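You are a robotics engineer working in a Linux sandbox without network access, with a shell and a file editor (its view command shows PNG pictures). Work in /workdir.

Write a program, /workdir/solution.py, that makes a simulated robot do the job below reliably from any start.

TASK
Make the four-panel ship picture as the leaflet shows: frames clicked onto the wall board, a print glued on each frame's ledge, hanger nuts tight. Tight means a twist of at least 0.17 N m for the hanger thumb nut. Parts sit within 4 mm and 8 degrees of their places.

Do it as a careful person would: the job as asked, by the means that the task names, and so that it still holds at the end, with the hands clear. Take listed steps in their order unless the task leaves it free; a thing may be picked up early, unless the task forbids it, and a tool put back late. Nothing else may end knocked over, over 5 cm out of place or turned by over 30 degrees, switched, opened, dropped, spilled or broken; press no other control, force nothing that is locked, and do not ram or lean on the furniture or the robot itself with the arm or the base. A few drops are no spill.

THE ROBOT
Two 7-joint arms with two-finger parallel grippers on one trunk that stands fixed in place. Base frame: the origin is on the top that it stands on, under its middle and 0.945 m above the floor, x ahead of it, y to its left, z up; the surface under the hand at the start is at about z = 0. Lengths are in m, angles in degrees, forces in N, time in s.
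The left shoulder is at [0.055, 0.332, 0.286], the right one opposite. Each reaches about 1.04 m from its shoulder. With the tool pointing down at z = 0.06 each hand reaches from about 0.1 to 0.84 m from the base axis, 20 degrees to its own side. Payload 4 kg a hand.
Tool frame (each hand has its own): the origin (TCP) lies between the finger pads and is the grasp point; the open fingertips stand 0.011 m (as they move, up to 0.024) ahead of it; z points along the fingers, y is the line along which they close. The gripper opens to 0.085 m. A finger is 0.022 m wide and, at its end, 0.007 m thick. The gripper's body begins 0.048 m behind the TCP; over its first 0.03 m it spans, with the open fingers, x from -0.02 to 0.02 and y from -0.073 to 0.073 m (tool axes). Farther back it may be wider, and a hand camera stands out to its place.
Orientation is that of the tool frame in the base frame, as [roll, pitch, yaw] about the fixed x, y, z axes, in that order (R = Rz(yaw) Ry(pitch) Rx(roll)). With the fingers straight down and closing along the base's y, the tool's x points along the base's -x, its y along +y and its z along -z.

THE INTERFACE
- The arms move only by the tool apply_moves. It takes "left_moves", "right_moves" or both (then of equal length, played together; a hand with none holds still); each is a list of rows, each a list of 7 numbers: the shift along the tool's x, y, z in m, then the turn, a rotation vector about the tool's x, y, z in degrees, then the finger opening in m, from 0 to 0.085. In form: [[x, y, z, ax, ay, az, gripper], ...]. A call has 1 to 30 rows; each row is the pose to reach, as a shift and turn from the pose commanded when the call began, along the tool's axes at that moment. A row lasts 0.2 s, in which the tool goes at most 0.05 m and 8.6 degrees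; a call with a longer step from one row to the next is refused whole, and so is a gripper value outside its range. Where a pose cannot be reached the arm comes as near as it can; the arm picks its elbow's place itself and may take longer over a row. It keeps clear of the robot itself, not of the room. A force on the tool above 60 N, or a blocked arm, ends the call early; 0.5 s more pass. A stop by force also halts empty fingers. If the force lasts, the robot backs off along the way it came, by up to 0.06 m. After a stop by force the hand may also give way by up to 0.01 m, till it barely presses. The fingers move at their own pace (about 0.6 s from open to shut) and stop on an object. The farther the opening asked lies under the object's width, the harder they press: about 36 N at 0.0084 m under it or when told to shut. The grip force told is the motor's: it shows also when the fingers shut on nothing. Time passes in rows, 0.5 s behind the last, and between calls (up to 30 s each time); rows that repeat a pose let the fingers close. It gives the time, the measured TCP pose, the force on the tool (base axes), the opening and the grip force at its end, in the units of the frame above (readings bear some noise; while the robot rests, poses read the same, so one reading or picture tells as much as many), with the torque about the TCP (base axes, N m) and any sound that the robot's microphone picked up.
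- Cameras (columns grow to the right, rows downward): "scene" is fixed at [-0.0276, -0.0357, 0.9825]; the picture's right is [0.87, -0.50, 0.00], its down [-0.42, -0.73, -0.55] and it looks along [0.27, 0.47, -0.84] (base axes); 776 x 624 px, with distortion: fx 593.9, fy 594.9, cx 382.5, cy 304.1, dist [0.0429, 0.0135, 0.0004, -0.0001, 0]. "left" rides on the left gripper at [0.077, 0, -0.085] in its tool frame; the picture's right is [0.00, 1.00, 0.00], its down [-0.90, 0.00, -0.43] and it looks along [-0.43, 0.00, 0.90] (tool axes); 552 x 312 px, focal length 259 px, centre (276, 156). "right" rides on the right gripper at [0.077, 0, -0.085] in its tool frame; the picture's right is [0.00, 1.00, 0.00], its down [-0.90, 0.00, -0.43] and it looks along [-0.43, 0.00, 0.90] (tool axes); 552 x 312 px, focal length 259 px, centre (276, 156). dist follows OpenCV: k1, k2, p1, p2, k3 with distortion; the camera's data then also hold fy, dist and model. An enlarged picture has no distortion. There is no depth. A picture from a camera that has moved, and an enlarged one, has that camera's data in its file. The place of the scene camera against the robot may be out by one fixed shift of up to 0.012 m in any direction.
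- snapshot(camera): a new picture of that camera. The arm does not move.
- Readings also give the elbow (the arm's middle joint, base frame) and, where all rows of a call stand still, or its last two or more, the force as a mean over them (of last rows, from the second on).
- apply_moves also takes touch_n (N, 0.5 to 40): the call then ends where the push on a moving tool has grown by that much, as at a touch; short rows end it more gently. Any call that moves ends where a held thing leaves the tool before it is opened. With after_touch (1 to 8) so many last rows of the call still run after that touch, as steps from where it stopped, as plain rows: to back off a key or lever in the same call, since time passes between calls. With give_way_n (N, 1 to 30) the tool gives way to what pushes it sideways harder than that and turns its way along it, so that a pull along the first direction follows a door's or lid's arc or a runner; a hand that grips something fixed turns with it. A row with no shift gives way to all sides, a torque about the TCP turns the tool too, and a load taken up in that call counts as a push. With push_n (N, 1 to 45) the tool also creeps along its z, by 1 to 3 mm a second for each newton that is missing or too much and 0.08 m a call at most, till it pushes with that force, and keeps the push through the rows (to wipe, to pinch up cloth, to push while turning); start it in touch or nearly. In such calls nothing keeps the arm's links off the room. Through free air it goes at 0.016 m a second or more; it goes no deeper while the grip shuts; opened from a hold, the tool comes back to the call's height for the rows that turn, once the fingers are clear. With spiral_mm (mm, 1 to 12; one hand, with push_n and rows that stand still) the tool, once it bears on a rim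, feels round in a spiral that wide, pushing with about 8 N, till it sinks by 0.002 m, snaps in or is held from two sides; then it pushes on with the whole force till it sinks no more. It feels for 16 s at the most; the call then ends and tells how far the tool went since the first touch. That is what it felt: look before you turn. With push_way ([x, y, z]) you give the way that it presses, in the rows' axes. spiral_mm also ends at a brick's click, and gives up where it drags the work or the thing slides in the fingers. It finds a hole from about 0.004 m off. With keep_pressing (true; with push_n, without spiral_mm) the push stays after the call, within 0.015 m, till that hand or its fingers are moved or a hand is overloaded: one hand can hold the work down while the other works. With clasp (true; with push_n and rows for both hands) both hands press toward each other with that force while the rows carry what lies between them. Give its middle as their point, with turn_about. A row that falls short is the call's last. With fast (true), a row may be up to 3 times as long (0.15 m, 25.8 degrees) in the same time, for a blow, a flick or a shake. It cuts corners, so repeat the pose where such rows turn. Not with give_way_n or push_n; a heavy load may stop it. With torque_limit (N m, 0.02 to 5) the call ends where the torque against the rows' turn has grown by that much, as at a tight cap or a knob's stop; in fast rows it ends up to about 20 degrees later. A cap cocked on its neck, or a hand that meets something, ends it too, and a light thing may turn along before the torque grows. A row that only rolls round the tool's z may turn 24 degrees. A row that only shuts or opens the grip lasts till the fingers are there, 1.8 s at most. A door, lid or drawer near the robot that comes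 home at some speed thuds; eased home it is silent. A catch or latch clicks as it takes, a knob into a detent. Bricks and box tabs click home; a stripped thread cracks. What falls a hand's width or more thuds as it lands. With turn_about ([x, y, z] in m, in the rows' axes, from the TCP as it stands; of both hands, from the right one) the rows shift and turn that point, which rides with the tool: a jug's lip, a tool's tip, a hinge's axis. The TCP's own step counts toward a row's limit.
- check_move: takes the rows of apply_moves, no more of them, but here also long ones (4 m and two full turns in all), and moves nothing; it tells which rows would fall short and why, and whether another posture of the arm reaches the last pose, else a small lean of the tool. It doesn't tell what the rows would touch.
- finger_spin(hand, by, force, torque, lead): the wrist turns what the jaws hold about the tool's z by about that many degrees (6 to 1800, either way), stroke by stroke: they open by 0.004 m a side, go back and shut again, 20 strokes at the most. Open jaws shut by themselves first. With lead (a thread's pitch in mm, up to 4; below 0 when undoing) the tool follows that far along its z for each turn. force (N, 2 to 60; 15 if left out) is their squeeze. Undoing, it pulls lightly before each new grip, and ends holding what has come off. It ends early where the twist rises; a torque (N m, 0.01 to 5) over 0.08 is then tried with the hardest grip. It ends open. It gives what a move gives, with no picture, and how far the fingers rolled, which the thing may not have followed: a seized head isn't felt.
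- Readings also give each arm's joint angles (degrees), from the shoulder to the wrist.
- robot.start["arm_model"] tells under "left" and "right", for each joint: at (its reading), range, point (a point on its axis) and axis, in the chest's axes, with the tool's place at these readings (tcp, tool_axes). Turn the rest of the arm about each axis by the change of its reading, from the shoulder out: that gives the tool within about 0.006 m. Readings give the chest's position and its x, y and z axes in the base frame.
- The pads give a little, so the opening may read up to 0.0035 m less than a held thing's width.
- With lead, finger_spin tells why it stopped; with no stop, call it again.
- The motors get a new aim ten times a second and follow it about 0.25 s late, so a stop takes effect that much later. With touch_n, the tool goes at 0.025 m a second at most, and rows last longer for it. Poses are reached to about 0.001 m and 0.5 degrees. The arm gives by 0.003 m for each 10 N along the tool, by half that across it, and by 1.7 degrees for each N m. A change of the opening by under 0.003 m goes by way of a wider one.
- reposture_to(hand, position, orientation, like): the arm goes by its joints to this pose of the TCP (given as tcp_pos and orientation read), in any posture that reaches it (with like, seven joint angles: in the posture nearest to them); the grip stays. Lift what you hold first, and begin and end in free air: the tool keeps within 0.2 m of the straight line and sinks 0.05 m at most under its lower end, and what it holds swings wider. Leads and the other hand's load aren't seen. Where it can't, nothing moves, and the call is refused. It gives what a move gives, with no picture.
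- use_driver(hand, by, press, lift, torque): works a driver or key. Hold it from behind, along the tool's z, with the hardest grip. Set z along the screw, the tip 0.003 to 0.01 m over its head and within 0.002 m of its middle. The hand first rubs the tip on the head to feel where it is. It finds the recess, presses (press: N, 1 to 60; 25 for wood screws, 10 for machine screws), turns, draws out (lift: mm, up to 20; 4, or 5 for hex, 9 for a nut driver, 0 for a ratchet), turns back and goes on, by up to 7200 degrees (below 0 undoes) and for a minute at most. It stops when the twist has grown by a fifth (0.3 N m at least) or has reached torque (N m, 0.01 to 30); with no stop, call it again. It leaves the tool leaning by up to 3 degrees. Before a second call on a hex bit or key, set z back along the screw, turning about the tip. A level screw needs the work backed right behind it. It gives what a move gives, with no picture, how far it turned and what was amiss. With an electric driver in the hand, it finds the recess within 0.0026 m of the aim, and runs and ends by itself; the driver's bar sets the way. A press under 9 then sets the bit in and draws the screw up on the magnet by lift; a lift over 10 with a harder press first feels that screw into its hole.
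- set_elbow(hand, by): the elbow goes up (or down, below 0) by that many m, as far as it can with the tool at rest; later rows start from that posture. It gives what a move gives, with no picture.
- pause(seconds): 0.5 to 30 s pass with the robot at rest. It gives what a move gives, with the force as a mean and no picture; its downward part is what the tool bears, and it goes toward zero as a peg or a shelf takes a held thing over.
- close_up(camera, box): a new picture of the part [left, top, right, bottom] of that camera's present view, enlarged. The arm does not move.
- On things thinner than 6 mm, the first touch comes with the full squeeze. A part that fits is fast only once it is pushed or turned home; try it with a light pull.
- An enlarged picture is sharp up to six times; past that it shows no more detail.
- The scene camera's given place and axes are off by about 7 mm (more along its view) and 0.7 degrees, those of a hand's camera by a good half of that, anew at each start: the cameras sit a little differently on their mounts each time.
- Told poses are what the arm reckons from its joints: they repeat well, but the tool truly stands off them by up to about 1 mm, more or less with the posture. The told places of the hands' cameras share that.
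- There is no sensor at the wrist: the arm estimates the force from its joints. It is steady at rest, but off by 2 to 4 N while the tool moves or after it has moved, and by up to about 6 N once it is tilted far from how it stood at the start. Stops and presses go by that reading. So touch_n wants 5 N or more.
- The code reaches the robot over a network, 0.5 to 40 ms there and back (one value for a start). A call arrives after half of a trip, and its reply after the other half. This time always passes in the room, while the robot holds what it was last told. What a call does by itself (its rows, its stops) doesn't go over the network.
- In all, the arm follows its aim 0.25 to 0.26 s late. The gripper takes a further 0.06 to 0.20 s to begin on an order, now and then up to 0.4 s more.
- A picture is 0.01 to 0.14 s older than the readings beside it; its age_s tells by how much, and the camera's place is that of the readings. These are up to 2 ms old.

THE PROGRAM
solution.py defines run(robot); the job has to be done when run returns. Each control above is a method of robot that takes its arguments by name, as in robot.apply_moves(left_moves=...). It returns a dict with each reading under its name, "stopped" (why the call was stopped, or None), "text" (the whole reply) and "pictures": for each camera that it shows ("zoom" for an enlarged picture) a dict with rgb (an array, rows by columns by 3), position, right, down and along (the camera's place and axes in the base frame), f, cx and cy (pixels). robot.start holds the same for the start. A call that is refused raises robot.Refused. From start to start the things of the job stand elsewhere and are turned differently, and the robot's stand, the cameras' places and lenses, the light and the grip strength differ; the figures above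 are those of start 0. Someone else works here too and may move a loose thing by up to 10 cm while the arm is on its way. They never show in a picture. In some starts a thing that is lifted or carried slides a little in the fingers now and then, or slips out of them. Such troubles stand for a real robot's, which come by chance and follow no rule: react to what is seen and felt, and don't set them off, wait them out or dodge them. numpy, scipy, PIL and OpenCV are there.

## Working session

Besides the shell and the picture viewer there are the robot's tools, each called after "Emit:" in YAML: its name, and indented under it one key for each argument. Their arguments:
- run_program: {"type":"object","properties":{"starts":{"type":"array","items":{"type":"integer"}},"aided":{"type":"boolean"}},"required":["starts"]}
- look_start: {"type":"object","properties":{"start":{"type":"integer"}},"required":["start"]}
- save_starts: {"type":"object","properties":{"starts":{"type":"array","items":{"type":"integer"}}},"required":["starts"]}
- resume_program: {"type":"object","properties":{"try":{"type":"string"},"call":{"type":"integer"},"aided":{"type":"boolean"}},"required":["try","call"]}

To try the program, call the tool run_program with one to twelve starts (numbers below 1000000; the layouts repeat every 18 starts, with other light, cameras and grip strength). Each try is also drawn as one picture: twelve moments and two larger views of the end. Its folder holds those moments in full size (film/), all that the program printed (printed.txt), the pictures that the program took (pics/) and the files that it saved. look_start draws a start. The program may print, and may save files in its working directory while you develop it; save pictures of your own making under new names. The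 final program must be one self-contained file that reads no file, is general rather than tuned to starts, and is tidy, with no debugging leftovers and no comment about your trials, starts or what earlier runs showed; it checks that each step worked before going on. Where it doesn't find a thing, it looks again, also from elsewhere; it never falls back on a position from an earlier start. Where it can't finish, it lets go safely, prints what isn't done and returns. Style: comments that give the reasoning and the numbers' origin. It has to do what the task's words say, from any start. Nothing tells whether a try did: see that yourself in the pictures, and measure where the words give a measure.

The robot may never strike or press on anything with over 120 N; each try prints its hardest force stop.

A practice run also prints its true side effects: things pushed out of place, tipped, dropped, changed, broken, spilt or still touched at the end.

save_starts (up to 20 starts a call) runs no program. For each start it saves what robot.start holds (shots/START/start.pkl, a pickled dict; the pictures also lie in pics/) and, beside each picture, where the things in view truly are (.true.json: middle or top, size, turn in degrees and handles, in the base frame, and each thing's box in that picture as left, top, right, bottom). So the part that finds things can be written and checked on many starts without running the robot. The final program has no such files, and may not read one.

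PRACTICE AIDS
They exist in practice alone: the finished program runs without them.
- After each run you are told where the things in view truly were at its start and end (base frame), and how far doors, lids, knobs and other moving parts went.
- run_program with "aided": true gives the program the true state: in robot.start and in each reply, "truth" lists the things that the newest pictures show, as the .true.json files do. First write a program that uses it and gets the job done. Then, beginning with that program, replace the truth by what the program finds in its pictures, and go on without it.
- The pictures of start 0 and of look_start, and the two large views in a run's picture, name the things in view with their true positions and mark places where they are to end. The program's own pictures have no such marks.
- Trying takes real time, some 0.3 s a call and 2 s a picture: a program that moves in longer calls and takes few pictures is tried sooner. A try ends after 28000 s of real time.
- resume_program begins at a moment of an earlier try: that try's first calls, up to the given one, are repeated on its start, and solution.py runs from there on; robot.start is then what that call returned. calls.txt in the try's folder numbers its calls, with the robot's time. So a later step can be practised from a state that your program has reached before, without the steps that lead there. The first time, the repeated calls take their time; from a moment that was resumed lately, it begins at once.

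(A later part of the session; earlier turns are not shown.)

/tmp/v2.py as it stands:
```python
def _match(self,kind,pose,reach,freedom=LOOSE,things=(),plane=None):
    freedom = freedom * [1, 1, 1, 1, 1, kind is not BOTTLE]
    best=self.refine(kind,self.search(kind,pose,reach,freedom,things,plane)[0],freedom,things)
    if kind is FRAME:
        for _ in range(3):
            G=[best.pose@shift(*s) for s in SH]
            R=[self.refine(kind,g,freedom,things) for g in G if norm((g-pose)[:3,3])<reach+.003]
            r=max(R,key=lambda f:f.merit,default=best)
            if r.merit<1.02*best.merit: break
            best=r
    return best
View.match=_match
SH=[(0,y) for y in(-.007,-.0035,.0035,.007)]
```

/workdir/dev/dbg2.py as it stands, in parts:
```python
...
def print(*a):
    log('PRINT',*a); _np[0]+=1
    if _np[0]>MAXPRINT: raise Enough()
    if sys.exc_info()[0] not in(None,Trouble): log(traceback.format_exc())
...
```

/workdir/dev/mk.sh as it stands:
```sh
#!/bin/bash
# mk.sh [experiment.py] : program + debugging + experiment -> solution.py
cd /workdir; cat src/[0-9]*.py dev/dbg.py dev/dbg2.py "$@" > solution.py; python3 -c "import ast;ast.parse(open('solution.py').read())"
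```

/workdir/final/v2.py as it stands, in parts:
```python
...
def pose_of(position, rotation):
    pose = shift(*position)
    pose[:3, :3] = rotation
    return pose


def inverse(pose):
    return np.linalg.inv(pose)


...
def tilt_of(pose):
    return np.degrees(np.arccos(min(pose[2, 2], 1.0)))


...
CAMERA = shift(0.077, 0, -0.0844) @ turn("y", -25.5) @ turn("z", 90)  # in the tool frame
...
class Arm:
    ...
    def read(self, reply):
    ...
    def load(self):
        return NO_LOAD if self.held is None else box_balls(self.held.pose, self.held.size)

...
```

```bash
cd /workdir && cat dev/rp.py | head -80; echo ------; cat dev/dbg.py; echo -----; cat dev/dbg2.py
```

```text
# offline replay of a plain run's survey: rp.py run  -> pickles mounts + things
exec(open('/workdir/dev/data.py').read())
import json,sys,os
from PIL import Image
def pic(run,n):
    f=glob.glob('/workdir/runs/%s/pics/%03d_*.png'%(run,n))[0]; d=json.load(open(f[:-3]+'json'))
    d={k:np.array(v) if isinstance(v,list) else v for k,v in d.items()}; d['rgb']=np.array(Image.open(f).convert('RGB')); return d,f
def mk(run,n,arm,opening=.085):
    arm.opening=opening; return View(pic(run,n)[0],arm)
def survey(run):
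    fs=sorted(glob.glob('/workdir/runs/%s/pics/0[0-5]?_[lr]*.png'%run))[2:]; room=Room(); arms={h:FA(room) for h in('left','right')}; room.arms=list(arms.values())
    for h,a in arms.items(): a.side=h
    vs=[mk(run,int(os.path.basename(f)[:3]),arms['left' if 'left' in os.path.basename(f) else 'right']) for f in fs]
    sc=Scout(room); over=vs[:-10]; c1=vs[-10:-5]; c2=vs[-5:]
    for a in arms.values(): a.tint=np.median([v.bench_colour() for v in over+c1[:1]+c2[:1] if v.arm is a],0)
    sc.take_stock(over); large=[t for t in room.things if t.kind in(BOARD,PRINT,FRAME)]
    for c in (c1,c2): sc.fit_mount(c[0].arm,c,large)
    return arms,room
if __name__=='__main__':
    arms,room=survey(sys.argv[1])
    for h,a in arms.items(): print(h,np.round(a.mount[:3,3]*1e3,1),np.round(rotvec_of(a.mount),2))
    pickle.dump(({h:(a.mount,a.tint) for h,a in arms.items()},[(t.name,t.pose) for t in room.things]),open('/workdir/v/%s.pkl'%sys.argv[1],'wb'))
    for t in room.things: print(t.name,np.round(t.pose[:3,3],4),round(yaw_of(t.pose),1))
------

# ================= development only
import builtins, time, pickle, json, os
_log=None
def log(*a):
    global _log
    if _log is None: _log=open('log.txt','w')
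    builtins.print(*a,file=_log,flush=True)
np.set_printoptions(precision=4,suppress=True,linewidth=200)
class Spy:
    def __init__(s,robot): s.r=robot; s.start=robot.start; s.Refused=robot.Refused; s.n=0; s.last=robot.start; s.truth=robot.start.get('truth'); s.t0=time.time(); s.alltruth={}
    def __getattr__(s,name):
        f=getattr(s.r,name)
        def g(**kw):
            t=time.time()
            if s.n>globals().get('MAXCALLS',9999): raise Enough()
            try: r=f(**kw)
            except s.Refused as e: log('   REFUSED',name,str(e)[:200]); raise
            s.n+=1; s.last=r
            if r.get('truth'):
                s.truth=r['truth']
                for u in s.truth: s.alltruth[u['name'],tuple(np.round(u['centre'][:2],2))]=u
            if name in('snapshot','close_up'): log(f'  #{s.n} {name} {kw.get("camera")}'); return r
            h=kw.get('hand') or ('right' if 'right_moves' in kw else 'left')
            o={k:v for k,v in kw.items() if k not in('hand','position','orientation','like','left_moves','right_moves')}
            rows=kw.get(h+'_moves'); what=f'{len(rows)}r{np.round(np.array(rows[-1])*[1e3,1e3,1e3,1,1,1,1e3],1).tolist()}' if rows else ''
            if 'like' in kw: what='dq=%.0f'%np.abs(np.array(kw['like'])-r[h+'_joint angles']).max()
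            extra=[l[:260] for l in r['text'].split('\n') if l and not l.startswith(('left_','right_','chest','time_s','left joints allow','right joints allow'))]
            log(f"  #{s.n} {h[0]} t={r['time_s']:.0f} {name[:6]} {what} {o or ''} p={np.round(np.array(r[h+'_tcp_pos'])*1e3,1).tolist()} f={r[h+'_ft_force']} w={r[h+'_gripper_width']*1e3:.1f} gf={r[h+'_grip_force']} tz={r[h+'_ft_torque'][2]} q={np.round(r[h+'_joint angles']).astype(int).tolist()} {extra or ''}")
            return r
        return g
def truths(robot,name): return [t for t in robot.truth if name in t['name']]
def tr(robot,name): log('   TRUTH',[(t['name'],t['centre'],t.get('yaw'),t.get('tilt')) for t in truths(robot,name)])
def tpose(t): return flat(*t['centre'],t['yaw'])
def resumed(robot,s):
    if 'arm_model' not in robot.start:
        st=pickle.load(open(f'/workdir/shots/{s}/start.pkl','rb'))
        robot.start={**robot.pause(seconds=.5),'arm_model':st['arm_model'],'truth':robot.start.get('truth')}
def keep(arm,pic,tag):
    arm.robot.k=getattr(arm.robot,'__dict__').get('k',0)+1
    d={k:v for k,v in pic.items() if k!='rgb'}; d['png']=cv2.imencode('.png',pic['rgb'])[1]
    pickle.dump(dict(pic=d,tool=arm.pose,opening=arm.opening,side=arm.side,truth=arm.robot.truth,tag=tag),open('k%03d_%s.pkl'%(arm.robot.k,tag),'wb'))

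_picture=Arm.picture; _vn=[0]
def _pic(self,kind=None,pose=None):
    v=_picture(self,kind,pose)
    if not hasattr(v,'n'):
        r=self.robot.last; p=list(r['pictures'].values())[0]; v.n=self.robot.n
        d={k:x for k,x in p.items() if k!='rgb'}; d['png']=cv2.imencode('.png',p['rgb'])[1]
        pickle.dump(dict(pic=d,tool=self.pose,opening=self.opening,side=self.side,truth=r.get('truth'),tag='v',mount=self.mount,tint=self.tint,kind=kind and kind.name,pose=pose),open('k%04d_v.pkl'%v.n,'wb'))
    return v
Arm.picture=_pic
-----

# ---- job debugging: logs, state for resuming
import traceback
RESUME=None
class Enough(BaseException): pass
MAXCALLS=1300; MAXPRINT=14; _np=[0]
def print(*a):
    log('PRINT',*a); _np[0]+=1
    if _np[0]>MAXPRINT: raise Enough()
    if sys.exc_info()[0] not in(None,Trouble): log(traceback.format_exc())
KINDS=dict(BOARD=BOARD,FRAME=FRAME,PRINT=PRINT,HANGER=HANGER,NUT=NUT,BOTTLE=BOTTLE,HANGER_REST=HANGER_REST,PRINT_REST=PRINT_REST,LEAFLET=LEAFLET,PRINT_BACK=PRINT_BACK,STUD=STUD,MOUNTED_FRAME=MOUNTED_FRAME)
class Pk(pickle.Pickler):
    def persistent_id(s,o):
        if isinstance(o,Kind): return next((k for k,v in KINDS.items() if v is o),None) or ('framed',[float(l[0][:,0].mean()) for l in o.loops[9:]])
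        if isinstance(o,Spy): return 'robot'
        if isinstance(o,type) and o.__name__ in('Job','Arm','Room','Scout','Thing','Chain','Grip') and o is globals()[o.__name__]: return o.__name__
class Un(pickle.Unpickler):
    def persistent_load(s,k): return framed(k[1]) if type(k) is tuple else s.robot if k=='robot' else KINDS.get(k) or globals()[k]
import sys,types
def _reg():
    m=sys.modules.setdefault(Job.__module__,types.ModuleType(Job.__module__))
    for k in('Job','Arm','Room','Scout','Thing','Chain','Grip'): setattr(m,k,globals()[k])
def nearest(robot,name,p):
    c=[u for u in robot.truth or [] if 'size' in u and name.split()[-1] in u['name'] and ('rest' in u['name'])==('rest' in name) and ('print' not in name or u['name']==name)]
    return min(c,key=lambda u:norm(np.array(u['centre'])-p[:3,3]),default=None)
_match=View.match
def _m(self,kind,pose,reach,*a,**k):
    r=_match(self,kind,pose,reach,*a,**k); f=sys._getframe(1).f_code.co_name
    if f=='locate': f=sys._getframe(2).f_code.co_name
    if f not in('find','calibrate','fit_mount','<listcomp>','find_leaflet','fit') or f=='<listcomp>' and sys._getframe(2).f_code.co_name!='fit_mount':
        d=inverse(pose)@r[1]; s=f'    ~{f} {kind.name} n={len(r[0][0].points)} share={r[2]:.2f}/{r[3]:.2f} d={np.round(d[:3,3]*1e3,1).tolist()} r={np.round(rotvec_of(d),1).tolist()}'
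        u=nearest(self.arm.robot,kind.name if kind is not PRINT else ' print',r[1]) if kind is not PRINT else min([u for u in self.arm.robot.truth or [] if u['name'].endswith(' print')],key=lambda u:norm(np.array(u['centre'])-r[1][:3,3]),default=None)
        if u: s+=f" | vs truth {np.round((r[1][:3,3]-u['centre'])*1e3,1).tolist()} yaw {wrap(yaw_of(r[1])-u['yaw'],kind.period):.1f} tilt {tilt_of(r[1]):.0f}/{u['tilt']}"
        log(s)
    return r
View.match=_m
_tu=Arm.true_up
def _t(self,pose):
    e=lambda: (np.round((self.pose-pose)[:3,3]*1e3,1).tolist(),np.round(rotvec_of(inverse(pose)@self.pose),1).tolist())
    a=e(); _tu(self,pose); log('    ~true_up',a,'->',e())
Arm.true_up=_t
_pick=Mover.pick
def _p(self,thing,plan):
    if plan.arm: log(f'    ~pick {thing.name} at {np.round(thing.pose[:3,3],3).tolist()} {plan.arm.side} cost {plan.cost:.0f} tilt {180-tilt_of(plan.pose):.0f} final {plan.grip.final}')
    return _pick(self,thing,plan)
Mover.pick=_p
_feel=Job.feel
def _f(self,*a,**k):
    r=_feel(self,*a,**k); log('    ~feel high %.1f'%(r[1]*1e3)); return r
Job.feel=_f
def report(job):
    robot=job.arms[0].robot; robot.snapshot(camera='scene'); b=[u for u in robot.truth or [] if u['name']=='wall board']
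    if not b: return
    B=inverse(flat(*b[0]['centre'][:2],0,b[0]['yaw']))
    log('    ~on board:',[(u['name'].split()[-2][:5],*np.round(carry(B,u['centre'])*1e3).astype(int).tolist(),round(wrap(u['yaw']-b[0]['yaw'])),u['tilt']) for u in robot.truth if 'tilt' in u and u is not b[0] and (np.abs(carry(B,u['centre'])[:2])<[.185,.11]).all()])
_ins=Scout.inspect
def _i(self,thing):
    p=thing.pose; r=_ins(self,thing); rb=self.room.arms[0].robot; s=f'    ~inspect {thing.name} from {np.round(p[:3,3]*1e3).astype(int).tolist()} {r}'
    u=nearest(rb,thing.name,thing.pose)
    if u: s+=f" | vs truth {np.round((thing.pose[:3,3]-u['centre'])*1e3,1).tolist()} yaw {wrap(yaw_of(thing.pose)-u['yaw'],thing.kind.period):.1f} tilt {tilt_of(thing.pose):.0f}/{u['tilt']}"
    log(s); return r
Scout.inspect=_i
_seek=Scout.seek; _miss=[0]
def _sk(self,thing):
    log('    ~seek',thing.name,np.round(thing.pose[:3,3],3).tolist()); r=_seek(self,thing)
    if not r:
        log('PRINT (lost %s)'%thing.name); _miss[0]+=1
        if _miss[0]>2: raise Enough()
    return r
Scout.seek=_sk
def run(robot):
  try:
    _reg(); spy=Spy(robot)
    if RESUME:
        u=Un(open(RESUME,'rb')); u.robot=spy; job,i,spy.n,start=u.load(); spy.start=start
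    else: job,i=Job(spy),0
    steps=job.steps()
    while i<len(steps):
        Pk(open('state%02d_call%d.pkl'%(i,spy.n),'wb')).dump((job,i,spy.n,spy.start))
        log('STEP',i,steps[i][0],'call',spy.n,'t',round(spy.last.get('time_s',0)))
        if 'SKIP' in globals() and i in SKIP: i+=1; continue
        if 'HOOK' in globals() and HOOK(job,i): return
        if 'SKIP' in globals() and i in SKIP: i+=1; continue
        if not job.attempt(*steps[i]): log('FAILED'); break
        if i==0:
            for t in job.room.things:
                if t.kind is not PRINT_REST and spy.alltruth: log('    ~'+cmp(spy,t))
            json.dump([u for u in spy.alltruth.values() if 'yaw' in u],open('truth.json','w'))
        i+=1
    job.attempt('return',job.return_bottle); job.attempt('clear',job.clear_hands); report(job); log('END',i,len(steps))
  except Enough: log('ENOUGH')
  except Exception: log(traceback.format_exc())
def cmp(robot,t):
    c=[u for u in robot.alltruth.values() if 'size' in u and (t.name.split()[-1] in u['name'])and('rest' in u['name'])==('rest' in t.name) and (t.kind is not PRINT or u['name']==t.name)]
    if not c: return f'{t.name} ? {t.pose[:3,3]}'
    u=min(c,key=lambda u:norm(np.array(u['centre'][:2])-t.pose[:2,3]))
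    return f"{t.name}: d={np.round((t.pose[:3,3]-u['centre'])*1e3,1).tolist()} yaw {wrap(yaw_of(t.pose)-u['yaw'],360 if t.kind is PRINT else t.kind.period):.1f} tilt {tilt_of(t.pose):.0f}/{u['tilt']}"
```

```bash
cd /workdir && cat > dev/i48.py <<'E'
exec(open('/workdir/dev/data.py').read())
import json,sys,os,glob
run=sys.argv[1]; lo=int(sys.argv[2])
for f in sorted(glob.glob('/workdir/runs/%s/pics/*.json'%run)):
    n=int(os.path.basename(f)[:3])
    if n<lo or 'true' in f: continue
    d=json.load(open(f))
    cam=pose_of(d['position'],np.array([d['right'],d['down'],d['along']]).T)
    tool=cam@inverse(CAMERA)
    print(os.path.basename(f),np.round(tool[:3,3],3),'tilt %.0f'%(180-tilt_of(tool)),'z',np.round(tool[:3,2],2),'y',np.round(tool[:3,1],2),'f',round(d['f']))
E
OMP_NUM_THREADS=1 python3 dev/i48.py 048_start229 500 | head -90; cat src/50_scout.py | sed -n '/def inspect/,$p'; sed -n '/^class Room/,$p' src/20_kin.py; grep -n "def fingertips" -A12 src/20_kin.py
```

```text
510_zoom.json [0.409 0.175 0.121] tilt 46 z [-0.36  0.62 -0.7 ] y [ 0.87  0.5  -0.  ] f 504
514_zoom.json [0.277 0.521 0.264] tilt 15 z [ 0.23 -0.13 -0.96] y [-0.5  -0.87  0.  ] f 338
518_zoom.json [0.302 0.449 0.105] tilt 12 z [-0.21 -0.   -0.98] y [-0.01 -1.    0.  ] f 369
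523_zoom.json [0.475 0.024 0.11 ] tilt 12 z [-0.2   0.04 -0.98] y [-0.21 -0.98  0.  ] f 473
525_zoom.json [0.465 0.027 0.062] tilt 12 z [-0.2   0.04 -0.98] y [-0.21 -0.98  0.  ] f 389
532_zoom.json [0.302 0.448 0.105] tilt 12 z [-0.21  0.   -0.98] y [-0.01 -1.   -0.  ] f 338
542_zoom.json [0.349 0.423 0.131] tilt 15 z [-0.23  0.13 -0.96] y [ 0.5   0.86 -0.01] f 383
563_zoom.json [0.367 0.468 0.264] tilt 15 z [-0.23  0.13 -0.96] y [ 0.5   0.87 -0.  ] f 339
566_zoom.json [0.301 0.361 0.106] tilt 12 z [-0.21 -0.   -0.98] y [-0. -1.  0.] f 369
572_zoom.json [0.314 0.056 0.111] tilt 12 z [-0.2   0.04 -0.98] y [-0.2  -0.98 -0.  ] f 474
574_zoom.json [0.303 0.06  0.061] tilt 12 z [-0.21  0.05 -0.98] y [-0.21 -0.98 -0.  ] f 388
581_zoom.json [0.301 0.361 0.105] tilt 12 z [-0.21 -0.   -0.98] y [-0. -1.  0.] f 341
588_zoom.json [0.329 0.406 0.131] tilt 16 z [-0.14 -0.23 -0.96] y [-0.87  0.5   0.  ] f 444
608_zoom.json [0.321 0.547 0.264] tilt 15 z [-0.   -0.27 -0.96] y [-1.  0.  0.] f 337
610_zoom.json [0.024 0.708 0.099] tilt 15 z [ 0.23 -0.14 -0.96] y [-0.5  -0.87  0.  ] f 778
612_zoom.json [0.116 0.562 0.1  ] tilt 16 z [ 0.13 -0.23 -0.96] y [-0.87 -0.5   0.  ] f 822
615_zoom.json [0.412 0.614 0.1  ] tilt 24 z [ 0.4  -0.   -0.91] y [-0.01 -1.    0.  ] f 1154
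620_zoom.json [0.117 0.544 0.1  ] tilt 24 z [ 0.25 -0.32 -0.91] y [-0.77 -0.63  0.  ] f 948
622_zoom.json [0.13  0.528 0.054] tilt 24 z [ 0.25 -0.32 -0.91] y [-0.77 -0.63  0.01] f 756
630_zoom.json [0.294 0.54  0.264] tilt 16 z [ 0.13 -0.23 -0.96] y [-0.86 -0.5  -0.  ] f 313
632_zoom.json [0.141 0.517 0.114] tilt 14 z [-0.12 -0.21 -0.97] y [ 0.86 -0.51  0.  ] f 1108
635_zoom.json [0.415 0.616 0.102] tilt 24 z [ 0.41 -0.   -0.91] y [ 0.01  1.   -0.  ] f 1050
639_zoom.json [0.111 0.536 0.101] tilt 24 z [ 0.27 -0.3  -0.91] y [0.74 0.68 0.  ] f 1207
641_zoom.json [0.126 0.519 0.055] tilt 24 z [ 0.27 -0.3  -0.91] y [0.74 0.67 0.  ] f 1024
649_zoom.json [0.267 0.496 0.264] tilt 15 z [ 0.27 -0.   -0.96] y [-0. -1.  0.] f 484
652_zoom.json [0.055 0.558 0.06 ] tilt 46 z [ 0.62 -0.36 -0.7 ] y [-0.5  -0.87 -0.  ] f 889
657_zoom.json [0.412 0.615 0.101] tilt 24 z [ 0.41 -0.01 -0.91] y [-0.01 -1.    0.  ] f 1154
662_zoom.json [0.122 0.547 0.1  ] tilt 24 z [ 0.26 -0.31 -0.91] y [-0.77 -0.64 -0.  ] f 940
664_zoom.json [0.135 0.531 0.054] tilt 24 z [ 0.27 -0.31 -0.91] y [-0.76 -0.65  0.  ] f 749
672_zoom.json [0.294 0.541 0.265] tilt 16 z [ 0.13 -0.23 -0.96] y [-0.87 -0.5   0.  ] f 314
674_zoom.json [0.12  0.564 0.099] tilt 15 z [ 0.13 -0.23 -0.96] y [-0.87 -0.5  -0.  ] f 813
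677_zoom.json [0.055 0.554 0.062] tilt 45 z [ 0.61 -0.36 -0.7 ] y [-0.5  -0.86  0.  ] f 889
682_zoom.json [0.411 0.615 0.101] tilt 24 z [ 0.41 -0.   -0.91] y [-0.01 -1.    0.  ] f 1154
686_zoom.json [0.11  0.533 0.1  ] tilt 24 z [ 0.28 -0.29 -0.91] y [-0.72 -0.69  0.  ] f 941
688_zoom.json [0.124 0.519 0.054] tilt 24 z [ 0.28 -0.3  -0.91] y [-0.72 -0.69  0.01] f 749
696_zoom.json [0.294 0.54  0.265] tilt 15 z [ 0.13 -0.23 -0.97] y [-0.87 -0.5   0.  ] f 316
699_zoom.json [0.136 0.509 0.113] tilt 15 z [-0.13 -0.22 -0.97] y [ 0.86 -0.51  0.  ] f 1189
702_zoom.json [0.415 0.614 0.102] tilt 24 z [ 0.41  0.   -0.91] y [0. 1. 0.] f 1050
706_zoom.json [0.109 0.529 0.101] tilt 24 z [ 0.28 -0.29 -0.92] y [0.72 0.69 0.  ] f 1189
708_zoom.json [0.122 0.512 0.055] tilt 24 z [ 0.28 -0.3  -0.91] y [ 0.73  0.69 -0.  ] f 1037
716_zoom.json [0.267 0.496 0.264] tilt 16 z [ 0.27 -0.   -0.96] y [-0.01 -1.    0.  ] f 483
719_zoom.json [0.052 0.55  0.06 ] tilt 46 z [ 0.62 -0.36 -0.7 ] y [-0.5  -0.87  0.  ] f 894
724_zoom.json [0.402 0.616 0.101] tilt 24 z [ 0.41 -0.   -0.91] y [-0.01 -1.    0.  ] f 1172
728_zoom.json [0.096 0.533 0.1  ] tilt 24 z [ 0.29 -0.28 -0.91] y [-0.69 -0.73  0.  ] f 940
730_zoom.json [0.111 0.519 0.053] tilt 24 z [ 0.29 -0.28 -0.91] y [-0.69 -0.73  0.  ] f 749
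738_zoom.json [0.293 0.541 0.265] tilt 16 z [ 0.13 -0.24 -0.96] y [-0.87 -0.5   0.01] f 314
740_zoom.json [0.105 0.546 0.1  ] tilt 15 z [ 0.13 -0.23 -0.96] y [-0.87 -0.5   0.  ] f 791
743_left.json [0.105 0.546 0.398] tilt 15 z [ 0.13 -0.23 -0.96] y [-0.87 -0.5  -0.  ] f 259
745_zoom.json [0.124 0.579 0.06 ] tilt 46 z [ 0.   -0.71 -0.7 ] y [-1. -0. -0.] f 1011
749_zoom.json [0.401 0.616 0.1  ] tilt 36 z [ 0.59 -0.01 -0.81] y [-0.01 -1.    0.  ] f 1139
754_zoom.json [0.066 0.51  0.092] tilt 36 z [ 0.55 -0.21 -0.81] y [-0.35 -0.94  0.  ] f 980
756_zoom.json [0.093 0.499 0.051] tilt 36 z [ 0.55 -0.21 -0.81] y [-0.35 -0.94  0.  ] f 761
765_zoom.json [0.275 0.521 0.265] tilt 15 z [ 0.22 -0.14 -0.97] y [-0.5  -0.87  0.  ] f 340
767_zoom.json [0.042 0.534 0.061] tilt 45 z [ 0.61 -0.36 -0.7 ] y [-0.5  -0.86 -0.  ] f 923
772_zoom.json [0.401 0.615 0.101] tilt 36 z [ 0.59 -0.01 -0.81] y [-0.01 -1.    0.  ] f 1139
778_zoom.json [0.064 0.509 0.092] tilt 36 z [ 0.55 -0.2  -0.81] y [-0.35 -0.94 -0.  ] f 980
780_zoom.json [0.093 0.498 0.051] tilt 36 z [ 0.55 -0.2  -0.81] y [-0.35 -0.94  0.  ] f 761
789_zoom.json [0.275 0.521 0.265] tilt 15 z [ 0.23 -0.13 -0.96] y [-0.5  -0.86  0.  ] f 340
791_zoom.json [0.122 0.539 0.1  ] tilt 16 z [-0.01 -0.27 -0.96] y [-1.    0.    0.01] f 994
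794_zoom.json [0.401 0.616 0.1  ] tilt 36 z [ 0.59 -0.01 -0.81] y [-0.01 -1.    0.  ] f 1139
799_zoom.json [0.066 0.509 0.091] tilt 36 z [ 0.55 -0.21 -0.81] y [-0.36 -0.93  0.  ] f 973
801_zoom.json [0.093 0.499 0.05 ] tilt 36 z [ 0.55 -0.21 -0.81] y [-0.36 -0.93  0.  ] f 761
810_zoom.json [0.275 0.521 0.265] tilt 15 z [ 0.23 -0.14 -0.96] y [-0.5  -0.87  0.  ] f 339
813_zoom.json [0.123 0.58  0.061] tilt 45 z [-0.   -0.71 -0.7 ] y [-1.    0.    0.01] f 1101
817_zoom.json [0.401 0.616 0.101] tilt 36 z [ 0.59 -0.   -0.81] y [-0.01 -1.   -0.  ] f 1145
822_zoom.json [0.068 0.513 0.091] tilt 36 z [ 0.54 -0.23 -0.81] y [-0.39 -0.92  0.  ] f 973
824_zoom.json [0.095 0.502 0.051] tilt 36 z [ 0.54 -0.23 -0.81] y [-0.39 -0.92  0.  ] f 763
    def inspect(self, thing):
        """Whether a close look finds the thing near its last place, however it lies; takes its pose if so.

        Unless it clearly lies level at the height that it had, it takes a second look from aside.
        """
        try:
            view = self.close_view(thing, thing.eyes[-2:] if thing.doubtful else ())
            thing.eyes.append(view.eye)
            others = [] if thing.traceable else SUPPORTS[np.abs(SUPPORTS - thing.foot) > 0.003]
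            level_on = [thing.foot, *others]
            fits = [self.fit(thing, view, pose, 0.01, RESTING) for pose in self.stances(thing, view, [0], level_on)]
            fit = best_of(fits)
            if not thing.traceable and (fit.share < CLEAR or abs(fit.pose - thing.pose)[2, 3] > 0.002):
                if fit.share < 0.85 and thing.kind in TILTS:
                    rough = Thing(thing.kind, fit.pose if fit.share > HINTED else thing.pose)
                    fits += [self.fit(thing, view, pose, 0.008, LOOSE)
                             for pose in self.stances(rough, view, TILTS[thing.kind], (0.004, 0.022))]
                fits.sort(key=lambda fit: -fit.merit)
                if fit.share < HINTED and fits[0].share < SURE:
                    return False
                views = [view, self.close_view(Thing(thing.kind, fits[0].pose), [view.eye])]
                fit = best_of(self.cross_check(thing, views, fit.pose) for fit in fits[:5] if fit.matches)
        except Trouble:
            return False
        if fit.share < SURE or not -0.005 < fit.pose[2, 3] - thing.kind.rise(fit.pose) < 0.06:
            return False
        thing.pose, thing.doubtful = self.settle(thing, fit.matches, fit.pose), False
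        thing.identify(view, 3)
        thing.learn(view)
        return True

    @staticmethod
    def bottle_at(view, pose):
        """Fit of the bottle whose cap shows where it would at that pose: it may stand, or lie any way round."""
        sight = carry(pose, [0, 0, CAP]) - view.eye
        cap = view.eye + sight * (0.035 - view.eye[2]) / sight[2]  # between lying on the bench and on the frames
        lying = shift(*cap) @ turn("z", range(0, 360, 10)) @ turn("y", 90) @ shift(z=-CAP)
        return best_of(view.locate(Thing(BOTTLE, each), each, 0.01) for each in [pose, *lying])

    def hints(self, view, thing, others):
        """(kind, pose) wherever the view may show the thing.

        It may have come to lie on other things, so only those that look like it are left out.
        """
        kind = PRINT if thing.kind is PRINT_BACK else thing.kind
        colour = printed if kind is BOTTLE else kind.colour
        poses = [pose for _, pose in view.candidates(kind, [t for t in others if t.kind.colour is colour] + self.sheet)]
        if kind is BOTTLE:
            poses = [fit.pose for fit in (self.bottle_at(view, pose) for pose in poses[:3]) if fit.share > 0.4]
        hints = [(kind, pose) for pose in poses[:3]]
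        # A print's back is as brown as the board and the rests; it is told where a good part of it juts out.
        for _, pose in view.candidates(PRINT_BACK, self.sheet) if kind is PRINT else ():
            outline = carry(pose, PRINT.points)
            out = np.min([to_box(outline, t.pose, t.size * [1, 1, 10]) for t in others if t.kind.colour is wooden], 0)
            if gap(pose, thing.pose) < 0.25 and (out > 0.015).mean() > 0.25:
                hints.append((PRINT_BACK, pose))
        return hints

    def seek(self, thing):
        """Makes sure of a thing's place; one that is not there is looked for nearby, then all over.

        Tells whether it was found. If not, it keeps its last pose and counts as lost.
        """
        self.lost = [t for t in self.lost if t is not thing]
        others = [t for t in self.room.things if t is not thing]
        self.room.things, last, tried = others + [thing], (thing.kind, thing.pose), []
        if self.inspect(thing):
            return True
        places = [(*thing.pose[:2, 3], bearings) for bearings in (None, (0, 180))]
        along = self.middle + np.linspace(-0.55, 0.55, 6) + (0, 0.07, -0.07)[self.misses % 3]
        places += sorted(((x, y, (90, 270)) for x in (0.36, 0.17) for y in along),
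                         key=lambda place: gap(shift(*place[:2]), thing.pose))
        for x, y, bearings in places:
            for view in self.overview(x, y, None, bearings):
                for kind, pose in self.hints(view, thing, others):
                    if sum(gap(pose, each) < 0.015 for each in tried) < 2:
                        tried.append(pose)
                        thing.kind, thing.pose = kind, pose
                        if self.inspect(thing):
                            return True
                        thing.kind, thing.pose = last
        self.room.things = others
        self.lost.append(thing)
        self.misses += 1
        return False
class Room:
    """What the arms have to keep clear of."""

    CLUTTER = 0.04  # no flat thing on the bench stands higher: a frame on the board is 0.036

    def __init__(self):
        self.leaflet = None  # middle of its foot, x pointing to the wall behind it
        self.things = []
        self.arms = []

    def over(self, thing, pose):
        """The things that reach higher than this one does at that pose, and so may hide a part of it."""
        return [t for t in self.things if t is not thing and t.top > pose[2, 3] + thing.kind.rise(pose)]

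    def under(self, thing, pose):
        """The thing, and all that lies lower than it does at that pose."""
        return [t for t in self.things if t is thing or t.top < pose[2, 3] - thing.kind.rise(pose) + 0.002]

    def distance(self, points, skip):
        """From points to the wall, the leaflets, the robot's mast and the standing bottle."""
        # Until the leaflet is seen, it may stand anywhere along a wall that is close by.
        foot = shift(0.39) if self.leaflet is None else self.leaflet
        x, y, z = np.moveaxis(carry(inverse(foot), points), -1, 0)
        # The sheet, 0.42 wide, leans back at 62 degrees up to 0.265; its stand reaches 0.193 back
        # to the wall. The leaflet of the next job begins 0.8 to the right.
        beside = -1.0 if self.leaflet is None else np.minimum(np.abs(y) - 0.212, y + 0.8)
        found = np.maximum(np.maximum(0.475 * z - 0.88 * x, z - 0.268), beside)
        found = np.minimum(found, foot[0, 3] + 0.195 - points[..., 0])
        if self.leaflet is not None:
            found = np.minimum(found, 1.0 - y)  # the side wall
        for a, b, radius in (([0, 0, 0], [0, 0, 0.06], 0.051),  # the mast's foot, its plate, its pole and its head
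                             ([0.06, 0, 0.096], [-0.1, 0, 0.09], 0.037),
                             ([0, 0, 0.1], [-0.25, 0, 0.95], 0.04),
                             ([-0.15, -0.05, 0.95], [-0.15, 0.05, 0.95], 0.13)):
            found = np.minimum(found, to_segment(points, a, b) - radius)
        for thing in self.things:
            if thing.size[2] > self.CLUTTER and thing not in skip:
                found = np.minimum(found, to_box(points, thing.pose, thing.size))
        return found

    def clearance(self, arm, joints, balls, working=False, skip=()):
        """Least free distance for each posture.

        On the way the whole arm has to stay over the clutter. When working, fingers and load may go
        down between the things; those in skip are the ones that they are meant to touch.
        """
        places, tool = arm.chain.forward(joints)
        along = np.linspace(0, 1, 7)[1:, None]
        links = [places[:, None, i] + along * (places[:, None, i + 2] - places[:, None, i])
                 for i in (1, 3)]
        hand = balls[:, :3] @ np.swapaxes(tool[:, :3, :3], 1, 2) + tool[:, None, :3, 3]
        points = np.concatenate(links + [hand], 1)
        radii = np.r_[LINK_RADII, balls[:, 3]]
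        found = self.distance(points, skip)
        for other in self.arms:
            if other is arm:
                column = to_segment(hand, arm.chain.foot * [1, 1, 0], places[0, 1]) - FOOT_RADIUS
                upper = to_segment(hand, places[:, None, 1], places[:, None, 3]) - 0.055
                found[:, len(LINK_RADII):] = np.minimum(found[:, len(LINK_RADII):],
                                                        np.minimum(column, upper))
            else:  # an arm in skip is going to be parked by then
                for a, b, radius in other.capsules(other.home if other in skip else other.joints):
                    found = np.minimum(found, to_segment(points, a, b) - radius)
        if not working:
            return (np.minimum(found, points[..., 2] - self.CLUTTER) - radii).min(1)
        found[:, :BODY_BALLS] = np.minimum(found, points[..., 2] - 0.015)[:, :BODY_BALLS]
        for thing in self.things:
            if thing not in skip:
                # Next to low things, whose places are well known, 8 mm less room will do.
                near = to_box(hand, thing.pose, thing.size) + 0.008
                found[:, len(LINK_RADII):] = np.minimum(found[:, len(LINK_RADII):], near)
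        return (found - radii).min(1)
93:def fingertips(tools, *openings):
94-    """Corners of the fingers' ends, for one tool pose or several."""
95-    corners = [[x, side * (opening / 2 + y), tip_ahead(opening), 1] for opening in openings
96-               for x in (-0.011, 0.011) for y in (0, 0.007) for side in (1, -1)]
97-    return (corners @ np.swapaxes(tools, -1, -2))[..., :3]
98-
99-
100-def box_balls(pose, size):
101-    """Balls that roughly fill a box."""
102-    radius = max(min(size) / 2, 0.008)
103-    rows = [np.linspace(-1, 1, int(s / 0.04) + 2) * (s - radius) / 2 if s > 2.1 * radius else [0] for s in size]
104-    return np.array([[*carry(pose, point), radius] for point in itertools.product(*rows)])
105-
```

```bash
cd /workdir && cat > dev/x49.py <<'E'
SKIP=set(range(1,13))|{15,16,17,18}
MAXCALLS=260; MAXPRINT=4
E
dev/mk.sh dev/x49.py
```

```text
(no output)
```

Emit:
run_program:
  starts: [229,228]
  aided: true

```text
start 229: the program ran to its end; ended at 392 s after 143 calls; force stops 0; side effects: sp hanger0 is still touched; picture: runs/049_start229/film.png
truly, at the start (base frame, m): wall board middle [0.321, 0.496, 0.015], turned -90.0 degrees; rock print middle [0.477, 0.115, 0.021], turned -101.0 degrees; bow print middle [0.316, 0.147, 0.021], turned -101.0 degrees; stern print middle [0.459, 0.027, 0.021], turned -101.0 degrees; wave print middle [0.299, 0.059, 0.021], turned -101.0 degrees; brass wall hanger middle [0.14, 0.516, 0.002], turned -140.0 degrees; brass wall hanger middle [0.069, 0.68, 0.002], turned -79.0 degrees; small box frame middle [0.212, 0.834, 0.011], turned -107.0 degrees; small box frame middle [0.232, 0.991, 0.011], turned 135.0 degrees; small box frame middle [0.509, 0.818, 0.011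], turned -54.0 degrees; small box frame middle [0.421, 1.004, 0.011], turned -97.0 degrees; hanger thumb nut middle [0.145, 0.456, 0.007], turned -80.0 degrees; hanger thumb nut middle [0.422, 0.243, 0.007], turned 77.0 degrees; ship picture leaflet middle [0.539, 0.5, 0.133], turned -90.0 degrees; print rest middle [0.388, 0.087, 0.009], turned -101.0 degrees; fourth turn button middle [0.336, -0.137, 0.026], turned to 0.0 degrees (shut 0.0, open 110.0)
truly, at the end (base frame, m): wall board middle [0.321, 0.496, 0.015], turned -90.0 degrees; rock print middle [0.477, 0.115, 0.021], turned -101.0 degrees; bow print middle [0.316, 0.147, 0.021], turned -101.0 degrees; stern print middle [0.459, 0.027, 0.021], turned -101.0 degrees; wave print middle [0.299, 0.059, 0.021], turned -101.0 degrees; brass wall hanger middle [0.179, 0.607, 0.002], turned -163.0 degrees; brass wall hanger middle [0.069, 0.68, 0.002], turned -79.0 degrees; small box frame middle [0.212, 0.834, 0.011], turned -107.0 degrees; small box frame middle [0.232, 0.991, 0.011], turned 135.0 degrees; small box frame middle [0.509, 0.818, 0.011], turned -54.0 degrees; small box frame middle [0.421, 1.004, 0.011], turned -97.0 degrees; hanger thumb nut middle [0.145, 0.456, 0.007], turned -80.0 degrees; hanger thumb nut middle [0.422, 0.243, 0.007], turned 77.0 degrees; hanger rest middle [0.32, 0.732, 0.005], turned 0.0 degrees; ship picture leaflet middle [0.539, 0.5, 0.133], turned -90.0 degrees; small glue bottle middle [0.36, 0.259, 0.063], turned -55.0 degrees
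truly, parts that move: fourth turn button turns from 0 (shut) to 110 (open) degrees: 0 at the start, 0 to 0 on the way, 0 at the end; second turn button turns from 0 (shut) to 110 (open) degrees: 0 at the start, 0 to 0 on the way, 0 at the end; first turn button turns from 0 (shut) to 110 (open) degrees: 0 at the start, 0 to 0 on the way, 0 at the end; sixth turn button turns from 0 (shut) to 110 (open) degrees: 0 at the start, 0 to 0 on the way, 0 at the end; fifth turn button turns from 0 (shut) to 110 (open) degrees: 0 at the start, 0 to 0 on the way, 0 at the end; third turn button turns from 0 (shut) to 110 (open) degrees: 0 at the start, 0 to 0 on the way, 0 at the end

start 228: the program ran to its end; ended at 665 s after 249 calls; force stops 0; side effects: sp board is still touched; picture: runs/049_start228/film.png
truly, at the start (base frame, m): wall board middle [0.213, -0.089, 0.015], turned -85.0 degrees; rock print middle [0.453, -0.419, 0.021], turned -90.0 degrees; bow print middle [0.289, -0.42, 0.021], turned -90.0 degrees; stern print middle [0.453, -0.509, 0.021], turned -90.0 degrees; wave print middle [0.289, -0.51, 0.021], turned -90.0 degrees; brass wall hanger middle [0.289, 0.282, 0.002], turned 90.0 degrees; small box frame middle [0.123, 0.172, 0.011], turned -99.0 degrees; small box frame middle [0.207, 0.36, 0.011], turned -80.0 degrees; small box frame middle [0.43, 0.215, 0.011], turned -83.0 degrees; small box frame middle [0.492, 0.357, 0.011], turned -1.0 degrees; hanger thumb nut middle [0.052, -0.252, 0.007], turned -155.0 degrees; hanger thumb nut middle [0.472, -0.599, 0.007], turned 156.0 degrees; fifth turn button middle [0.414, -0.737, 0.026], turned to 0.0 degrees (shut 0.0, open 110.0); print rest middle [0.371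, -0.464, 0.009], turned -90.0 degrees; ship picture leaflet middle [0.533, -0.113, 0.133], turned -87.0 degrees; long walnut moulding middle [0.365, -0.739, 0.011], turned 0.0 degrees
truly, at the end (base frame, m): wall board middle [0.213, -0.089, 0.015], turned -85.0 degrees; rock print middle [0.453, -0.419, 0.021], turned -90.0 degrees; bow print middle [0.289, -0.42, 0.021], turned -90.0 degrees; stern print middle [0.453, -0.509, 0.021], turned -90.0 degrees; wave print middle [0.289, -0.51, 0.021], turned -90.0 degrees; brass wall hanger middle [0.362, -0.168, 0.002], turned -73.0 degrees; brass wall hanger middle [0.297, 0.038, 0.016], turned -85.0 degrees; small box frame middle [0.123, 0.172, 0.011], turned -99.0 degrees; small box frame middle [0.207, 0.36, 0.011], turned -80.0 degrees; small box frame middle [0.43, 0.215, 0.011], turned -83.0 degrees; small box frame middle [0.492, 0.357, 0.011], turned -1.0 degrees; hanger thumb nut middle [0.052, -0.252, 0.007], turned -155.0 degrees; hanger thumb nut middle [0.472, -0.599, 0.007], turned 156.0 degrees; small glue bottle middle [0.368, -0.218, 0.063], turned -82.0 degrees; ship picture leaflet middle [0.533, -0.113, 0.133], turned -87.0 degrees; print rest middle [0.371, -0.464, 0.009], turned -90.0 degrees
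truly, parts that move: fifth turn button turns from 0 (shut) to 110 (open) degrees: 0 at the start, 0 to 0 on the way, 0 at the end; third turn button turns from 0 (shut) to 110 (open) degrees: 0 at the start, 0 to 0 on the way, 0 at the end; fourth turn button turns from 0 (shut) to 110 (open) degrees: 0 at the start, 0 to 0 on the way, 0 at the end
```

```bash
cd /workdir && cp final/v2.py solution.py; sed -n '/STEP 13/,$p' runs/049_start229/log.txt | cut -c1-250 | head -70
```

```text
STEP 13 put on hanger 1 call 39 t 0
  #40 r t=158 repost dq=3  p=[317.9, 380.1, 242.8] f=[-1.2, -0.3, -0.4] w=85.1 gf=0.1 tz=0.0 q=[64, 46, -3, 57, -14, 50, 31] 
  #41 close_up right
    ~<genexpr> board n=414 share=0.90/0.64 d=[2.0, 4.5, 0.0] r=[0.0, 0.0, -0.4] | vs truth [2.1, -2.3, -8.0] yaw -0.3 tilt 0/0
    ~<genexpr> board n=414 share=0.90/0.64 d=[2.0, 4.5, 0.0] r=[0.0, 0.0, -0.3] | vs truth [2.1, -2.3, -8.0] yaw -0.3 tilt 0/0
    ~seek hanger [0.067, 0.682, 0.002]
  #42 r t=162 repost dq=1  p=[549.8, -143.8, 384.1] f=[-0.4, -1.3, -0.4] w=85.1 gf=0.0 tz=0.03 q=[23, 13, 0, 81, 4, 64, 50] 
  #43 r t=165 repost dq=5  p=[424.1, -497.7, 375.7] f=[-0.8, -1.4, 0.1] w=85.1 gf=0.1 tz=0.1 q=[-19, 4, 5, 91, 2, 74, 60] 
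  #44 r t=168 repost dq=0  p=[155.9, -588.0, 367.9] f=[-1.1, -1.9, -0.1] w=85.1 gf=0.0 tz=-0.13 q=[-70, -5, 0, 100, 0, 85, 70] 
  #45 l t=173 repost dq=1  p=[22.9, 707.0, 102.8] f=[1.6, -1.1, -0.9] w=85.1 gf=0.0 tz=0.07 q=[-105, 33, -1, 107, -13, 52, 144] 
  #46 close_up left
    ~inspect hanger from [67, 682, 2] True | vs truth [-0.8, -0.5, 0.0] yaw -0.0 tilt 0/0
    ~seek hanger [0.14, 0.517, 0.002]
  #47 l t=175 repost dq=1  p=[115.0, 559.9, 103.4] f=[0.9, 2.1, -2.1] w=85.1 gf=0.1 tz=-0.12 q=[-89, 21, -1, 130, -12, 42, 158] 
  #48 close_up left
    ~inspect hanger from [140, 517, 2] True | vs truth [-0.6, -0.1, 0.0] yaw -0.8 tilt 0/0
  #49 l t=177 apply_ 1r[0.0, 0.0, 0.0, -0.0, -0.0, 0.0, 36.0]  p=[114.8, 560.3, 103.1] f=[0.6, 1.3, -1.8] w=35.9 gf=0.1 tz=-0.09 q=[-89, 21, -1, 130, -12, 42, 158] 
  #50 l t=181 repost dq=3  p=[406.1, 612.7, 104.4] f=[4.0, -1.7, -1.7] w=35.9 gf=0.1 tz=0.17 q=[-53, 28, 0, 121, -50, 24, 98] 
  #51 close_up left
    ~board_by_mark stud n=94 share=0.93/0.52 d=[-3.0, -4.4, 0.0] r=[0.0, 0.0, 0.0]
    ~pick hanger at [0.139, 0.516, 0.002] left cost 26 tilt 24 final True
  #52 l t=182 apply_ 1r[0.0, 0.0, -0.0, -0.0, -0.0, 0.0, 36.0]  p=[405.7, 612.7, 104.4] f=[4.3, -1.0, -1.6] w=35.9 gf=0.2 tz=0.12 q=[-53, 28, -1, 121, -50, 24, 98] 
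  #53 l t=185 repost dq=1  p=[110.6, 551.0, 103.7] f=[1.9, -2.2, -2.0] w=35.9 gf=0.0 tz=0.01 q=[-110, 26, -19, 128, -8, 46, 149] 
  #54 l t=186 apply_ 1r[-0.3, 0.3, -0.1, 0.0, -0.0, 0.0, 36.0]  p=[110.9, 551.1, 103.5] f=[1.9, -1.3, -1.8] w=35.9 gf=0.0 tz=-0.05 q=[-110, 27, -19, 128, -8, 46, 149] 
  #55 close_up left
    ~reach_for hanger n=176 share=0.91/0.77 d=[-0.2, -0.2, 1.6] r=[1.7, -0.5, 0.2] | vs truth [-0.6, 0.1, 1.6] yaw -0.6 tilt 2/0
  #56 l t=187 apply_ 2r[-0.1, -0.1, 50.0, 0.1, -0.0, -0.2, 36.0]  p=[123.8, 534.7, 57.7] f=[-0.3, -0.2, -1.9] w=36.5 gf=0.2 tz=0.15 q=[-107, 34, -19, 133, -9, 34, 148] 
  #57 close_up left
    ~reach_for hanger n=185 share=0.86/0.64 d=[-0.5, -0.0, 2.2] r=[2.4, 2.4, -0.6] | vs truth [-0.1, 0.4, 2.2] yaw -1.2 tilt 3/0
  #58 l t=189 apply_ 8r[-0.0, -0.3, 30.0, -0.1, 0.0, 0.3, 36.0] {'touch_n': 6} p=[131.1, 526.1, 30.3] f=[-0.3, 0.9, -0.5] w=35.9 gf=0.2 tz=0.12 q=[-106, 38, -18, 135, -8, 27, 148] 
  #59 l t=190 apply_ 1r[-0.0, -0.0, 0.0, -0.0, 0.0, -0.0, 0.0]  p=[131.0, 526.3, 30.7] f=[0.7, 0.8, -0.2] w=0.0 gf=28.2 tz=0.07 q=[-106, 38, -18, 135, -8, 27, 148] 
PRINT put on hanger 1: the hanger is not between the fingers
  #60 l t=191 apply_ 4r[0.0, 0.0, -0.0, 0.0, -0.0, 0.0, 0.0]  p=[131.0, 526.3, 30.7] f=[0.6, 0.7, -0.4] w=0.0 gf=28.3 tz=0.08 q=[-106, 38, -18, 135, -8, 27, 148] 
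  #61 l t=192 apply_ 1r[0.0, 0.0, -0.0, -0.0, 0.0, -0.0, 10.0]  p=[131.6, 525.6, 30.9] f=[1.4, 0.0, 0.0] w=10.1 gf=0.0 tz=0.03 q=[-106, 38, -19, 135, -8, 27, 148] 
  #62 l t=193 apply_ 3r[0.0, 0.0, -80.0, 0.0, -0.0, 0.0, 10.0]  p=[111.0, 551.4, 103.9] f=[0.2, 0.0, -2.3] w=10.1 gf=0.1 tz=0.07 q=[-110, 27, -20, 128, -8, 46, 149] 
  #63 r t=195 apply_ 4r[0.0, 0.0, 0.0, 0.0, 0.0, 0.0, 85.0]  p=[155.9, -587.9, 367.9] f=[-1.3, -1.8, 1.0] w=85.1 gf=0.1 tz=-0.16 q=[-70, -5, 0, 100, 0, 85, 70] 
  #64 l t=198 repost dq=1  p=[297.6, 537.2, 268.2] f=[0.2, 0.9, -1.6] w=10.1 gf=0.0 tz=-0.06 q=[-55, 8, 0, 108, -15, 72, 121] 
  #65 close_up left
    ~<genexpr> board n=330 share=0.88/0.62 d=[-1.1, -2.5, 0.0] r=[0.0, 0.0, 0.3] | vs truth [-0.4, -1.2, -8.0] yaw 0.1 tilt 0/0
    ~<genexpr> board n=330 share=0.87/0.62 d=[-1.1, -2.5, 0.0] r=[0.0, 0.0, 0.3] | vs truth [-0.4, -1.2, -8.0] yaw 0.0 tilt 0/0
    ~seek hanger [0.14, 0.516, 0.002]
  #66 l t=205 repost dq=1  p=[142.4, 518.7, 116.1] f=[1.1, -0.4, -1.3] w=10.1 gf=0.1 tz=-0.07 q=[-64, 17, 1, 133, 1, 44, 4] 
  #67 close_up left
    ~inspect hanger from [140, 516, 2] True | vs truth [-0.5, 0.5, 0.0] yaw 0.0 tilt 0/0
  #68 l t=207 apply_ 1r[0.0, -0.0, 0.0, 0.0, 0.0, 0.0, 36.0]  p=[142.5, 518.7, 116.1] f=[1.2, -0.1, -0.7] w=35.9 gf=0.1 tz=-0.07 q=[-64, 17, 1, 133, 1, 44, 4] 
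  #69 l t=212 repost dq=2  p=[412.7, 614.2, 103.8] f=[1.8, -0.2, -2.0] w=35.9 gf=0.0 tz=0.13 q=[-50, 28, 2, 120, -53, 25, -80] 
  #70 close_up left
    ~board_by_mark stud n=97 share=0.93/0.46 d=[-0.8, -0.8, 0.0] r=[0.0, 0.0, -0.0]
    ~pick hanger at [0.136, 0.514, 0.002] left cost 24 tilt 24 final True
  #71 l t=213 apply_ 1r[0.0, -0.0, -0.0, 0.0, 0.0, 0.0, 36.0]  p=[412.6, 614.2, 104.1] f=[2.8, -0.1, -2.0] w=35.9 gf=0.0 tz=0.11 q=[-50, 28, 2, 120, -53, 25, -80] 
  #72 l t=217 repost dq=3  p=[113.3, 540.1, 103.0] f=[0.8, -0.2, -3.6] w=35.9 gf=0.2 tz=0.09 q=[-94, 24, 3, 131, -20, 47, -18] 
  #73 l t=218 apply_ 1r[0.2, -0.3, -0.1, -0.0, 0.0, 0.0, 36.0]  p=[113.5, 540.4, 103.1] f=[1.0, 0.3, -3.8] w=35.9 gf=0.0 tz=0.07 q=[-93, 24, 3, 131, -20, 47, -18] 
  #74 close_up left
    ~reach_for hanger n=205 share=0.94/0.68 d=[0.1, -1.4, 2.3] r=[-0.7, -0.3, 0.0] | vs truth [-1.5, 1.5, 2.3] yaw 0.0 tilt 1/0
  #75 l t=219 apply_ 2r[-0.4, -0.1, 50.2, -0.0, 0.0, -0.1, 36.0]  p=[126.3, 524.1, 57.4] f=[0.6, 0.6, -2.6] w=35.9 gf=0.1 tz=-0.02 q=[-93, 31, 0, 136, -25, 36, -14] 
  #76 close_up left
    ~reach_for hanger n=205 share=0.89/0.69 d=[-0.2, -1.4, 2.2] r=[-0.9, 0.1, 0.0] | vs truth [-1.1, 1.3, 2.2] yaw 0.1 tilt 1/0
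  #77 l t=221 apply_ 8r[-0.5, 0.1, 30.2, -0.0, -0.0, -0.0, 36.0] {'touch_n': 6} p=[134.7, 514.3, 29.7] f=[2.1, 0.2, -1.7] w=35.9 gf=0.0 tz=-0.01 q=[-94, 36, -3, 138, -29, 28, -11] 
  #78 l t=222 apply_ 1r[0.0, 0.0, 0.0, 0.0, -0.0, -0.0, 0.0]  p=[134.5, 514.6, 29.6] f=[0.4, -2.2, -2.8] w=0.0 gf=31.3 tz=0.09 q=[-94, 36, -3, 138, -29, 28, -11] 
PRINT put on hanger 1: the hanger is not between the fingers
  #79 l t=223 apply_ 4r[0.0, 0.0, 0.0, 0.0, -0.0, -0.0, 0.0]  p=[134.4, 514.7, 29.8] f=[0.9, -2.5, -2.6] w=0.0 gf=30.8 tz=0.08 q=[-94, 36, -3, 138, -29, 28, -11] 
  #80 l t=224 apply_ 1r[0.0, 0.0, 0.0, -0.0, -0.0, 0.0, 10.0]  p=[134.4, 514.7, 29.8] f=[1.4, -2.7, -2.0] w=10.1 gf=0.1 tz=0.03 q=[-94, 36, -3, 138, -29, 28, -11] 
  #81 l t=225 apply_ 3r[0.0, 0.0, -80.0, -0.0, -0.0, 0.0, 10.0]  p=[113.2, 539.7, 103.2] f=[0.8, 0.5, -0.1] w=10.1 gf=0.0 tz=0.05 q=[-94, 24, 2, 131, -20, 47, -19] 
  #82 r t=226 apply_ 4r[0.0, 0.0, 0.0, 0.0, 0.0, 0.0, 85.0]  p=[155.9, -587.9, 367.9] f=[-1.3, -0.5, -0.3] w=85.1 gf=0.0 tz=-0.15 q=[-70, -5, 0, 100, 0, 85, 70] 
  #83 l t=231 repost dq=1  p=[268.5, 495.0, 267.3] f=[2.0, 1.1, -0.6] w=10.1 gf=0.1 tz=-0.07 q=[-53, -11, 0, 126, -15, 56, 60] 
  #84 close_up left
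    ~<genexpr> board n=474 share=0.96/0.69 d=[-0.2, -0.2, 0.0] r=[0.0, 0.0, -0.0] | vs truth [-0.5, -0.9, -8.0] yaw 0.0 tilt 0/0
    ~<genexpr> board n=474 share=0.96/0.69 d=[-0.2, -0.2, 0.0] r=[0.0, 0.0, -0.0] | vs truth [-0.5, -0.9, -8.0] yaw 0.0 tilt 0/0
    ~seek hanger [0.137, 0.513, 0.002]
  #85 l t=236 repost dq=1  p=[134.9, 516.8, 115.3] f=[0.8, 1.3, -2.1] w=10.1 gf=0.1 tz=-0.06 q=[-82, 15, 0, 137, -14, 41, -27] 
```

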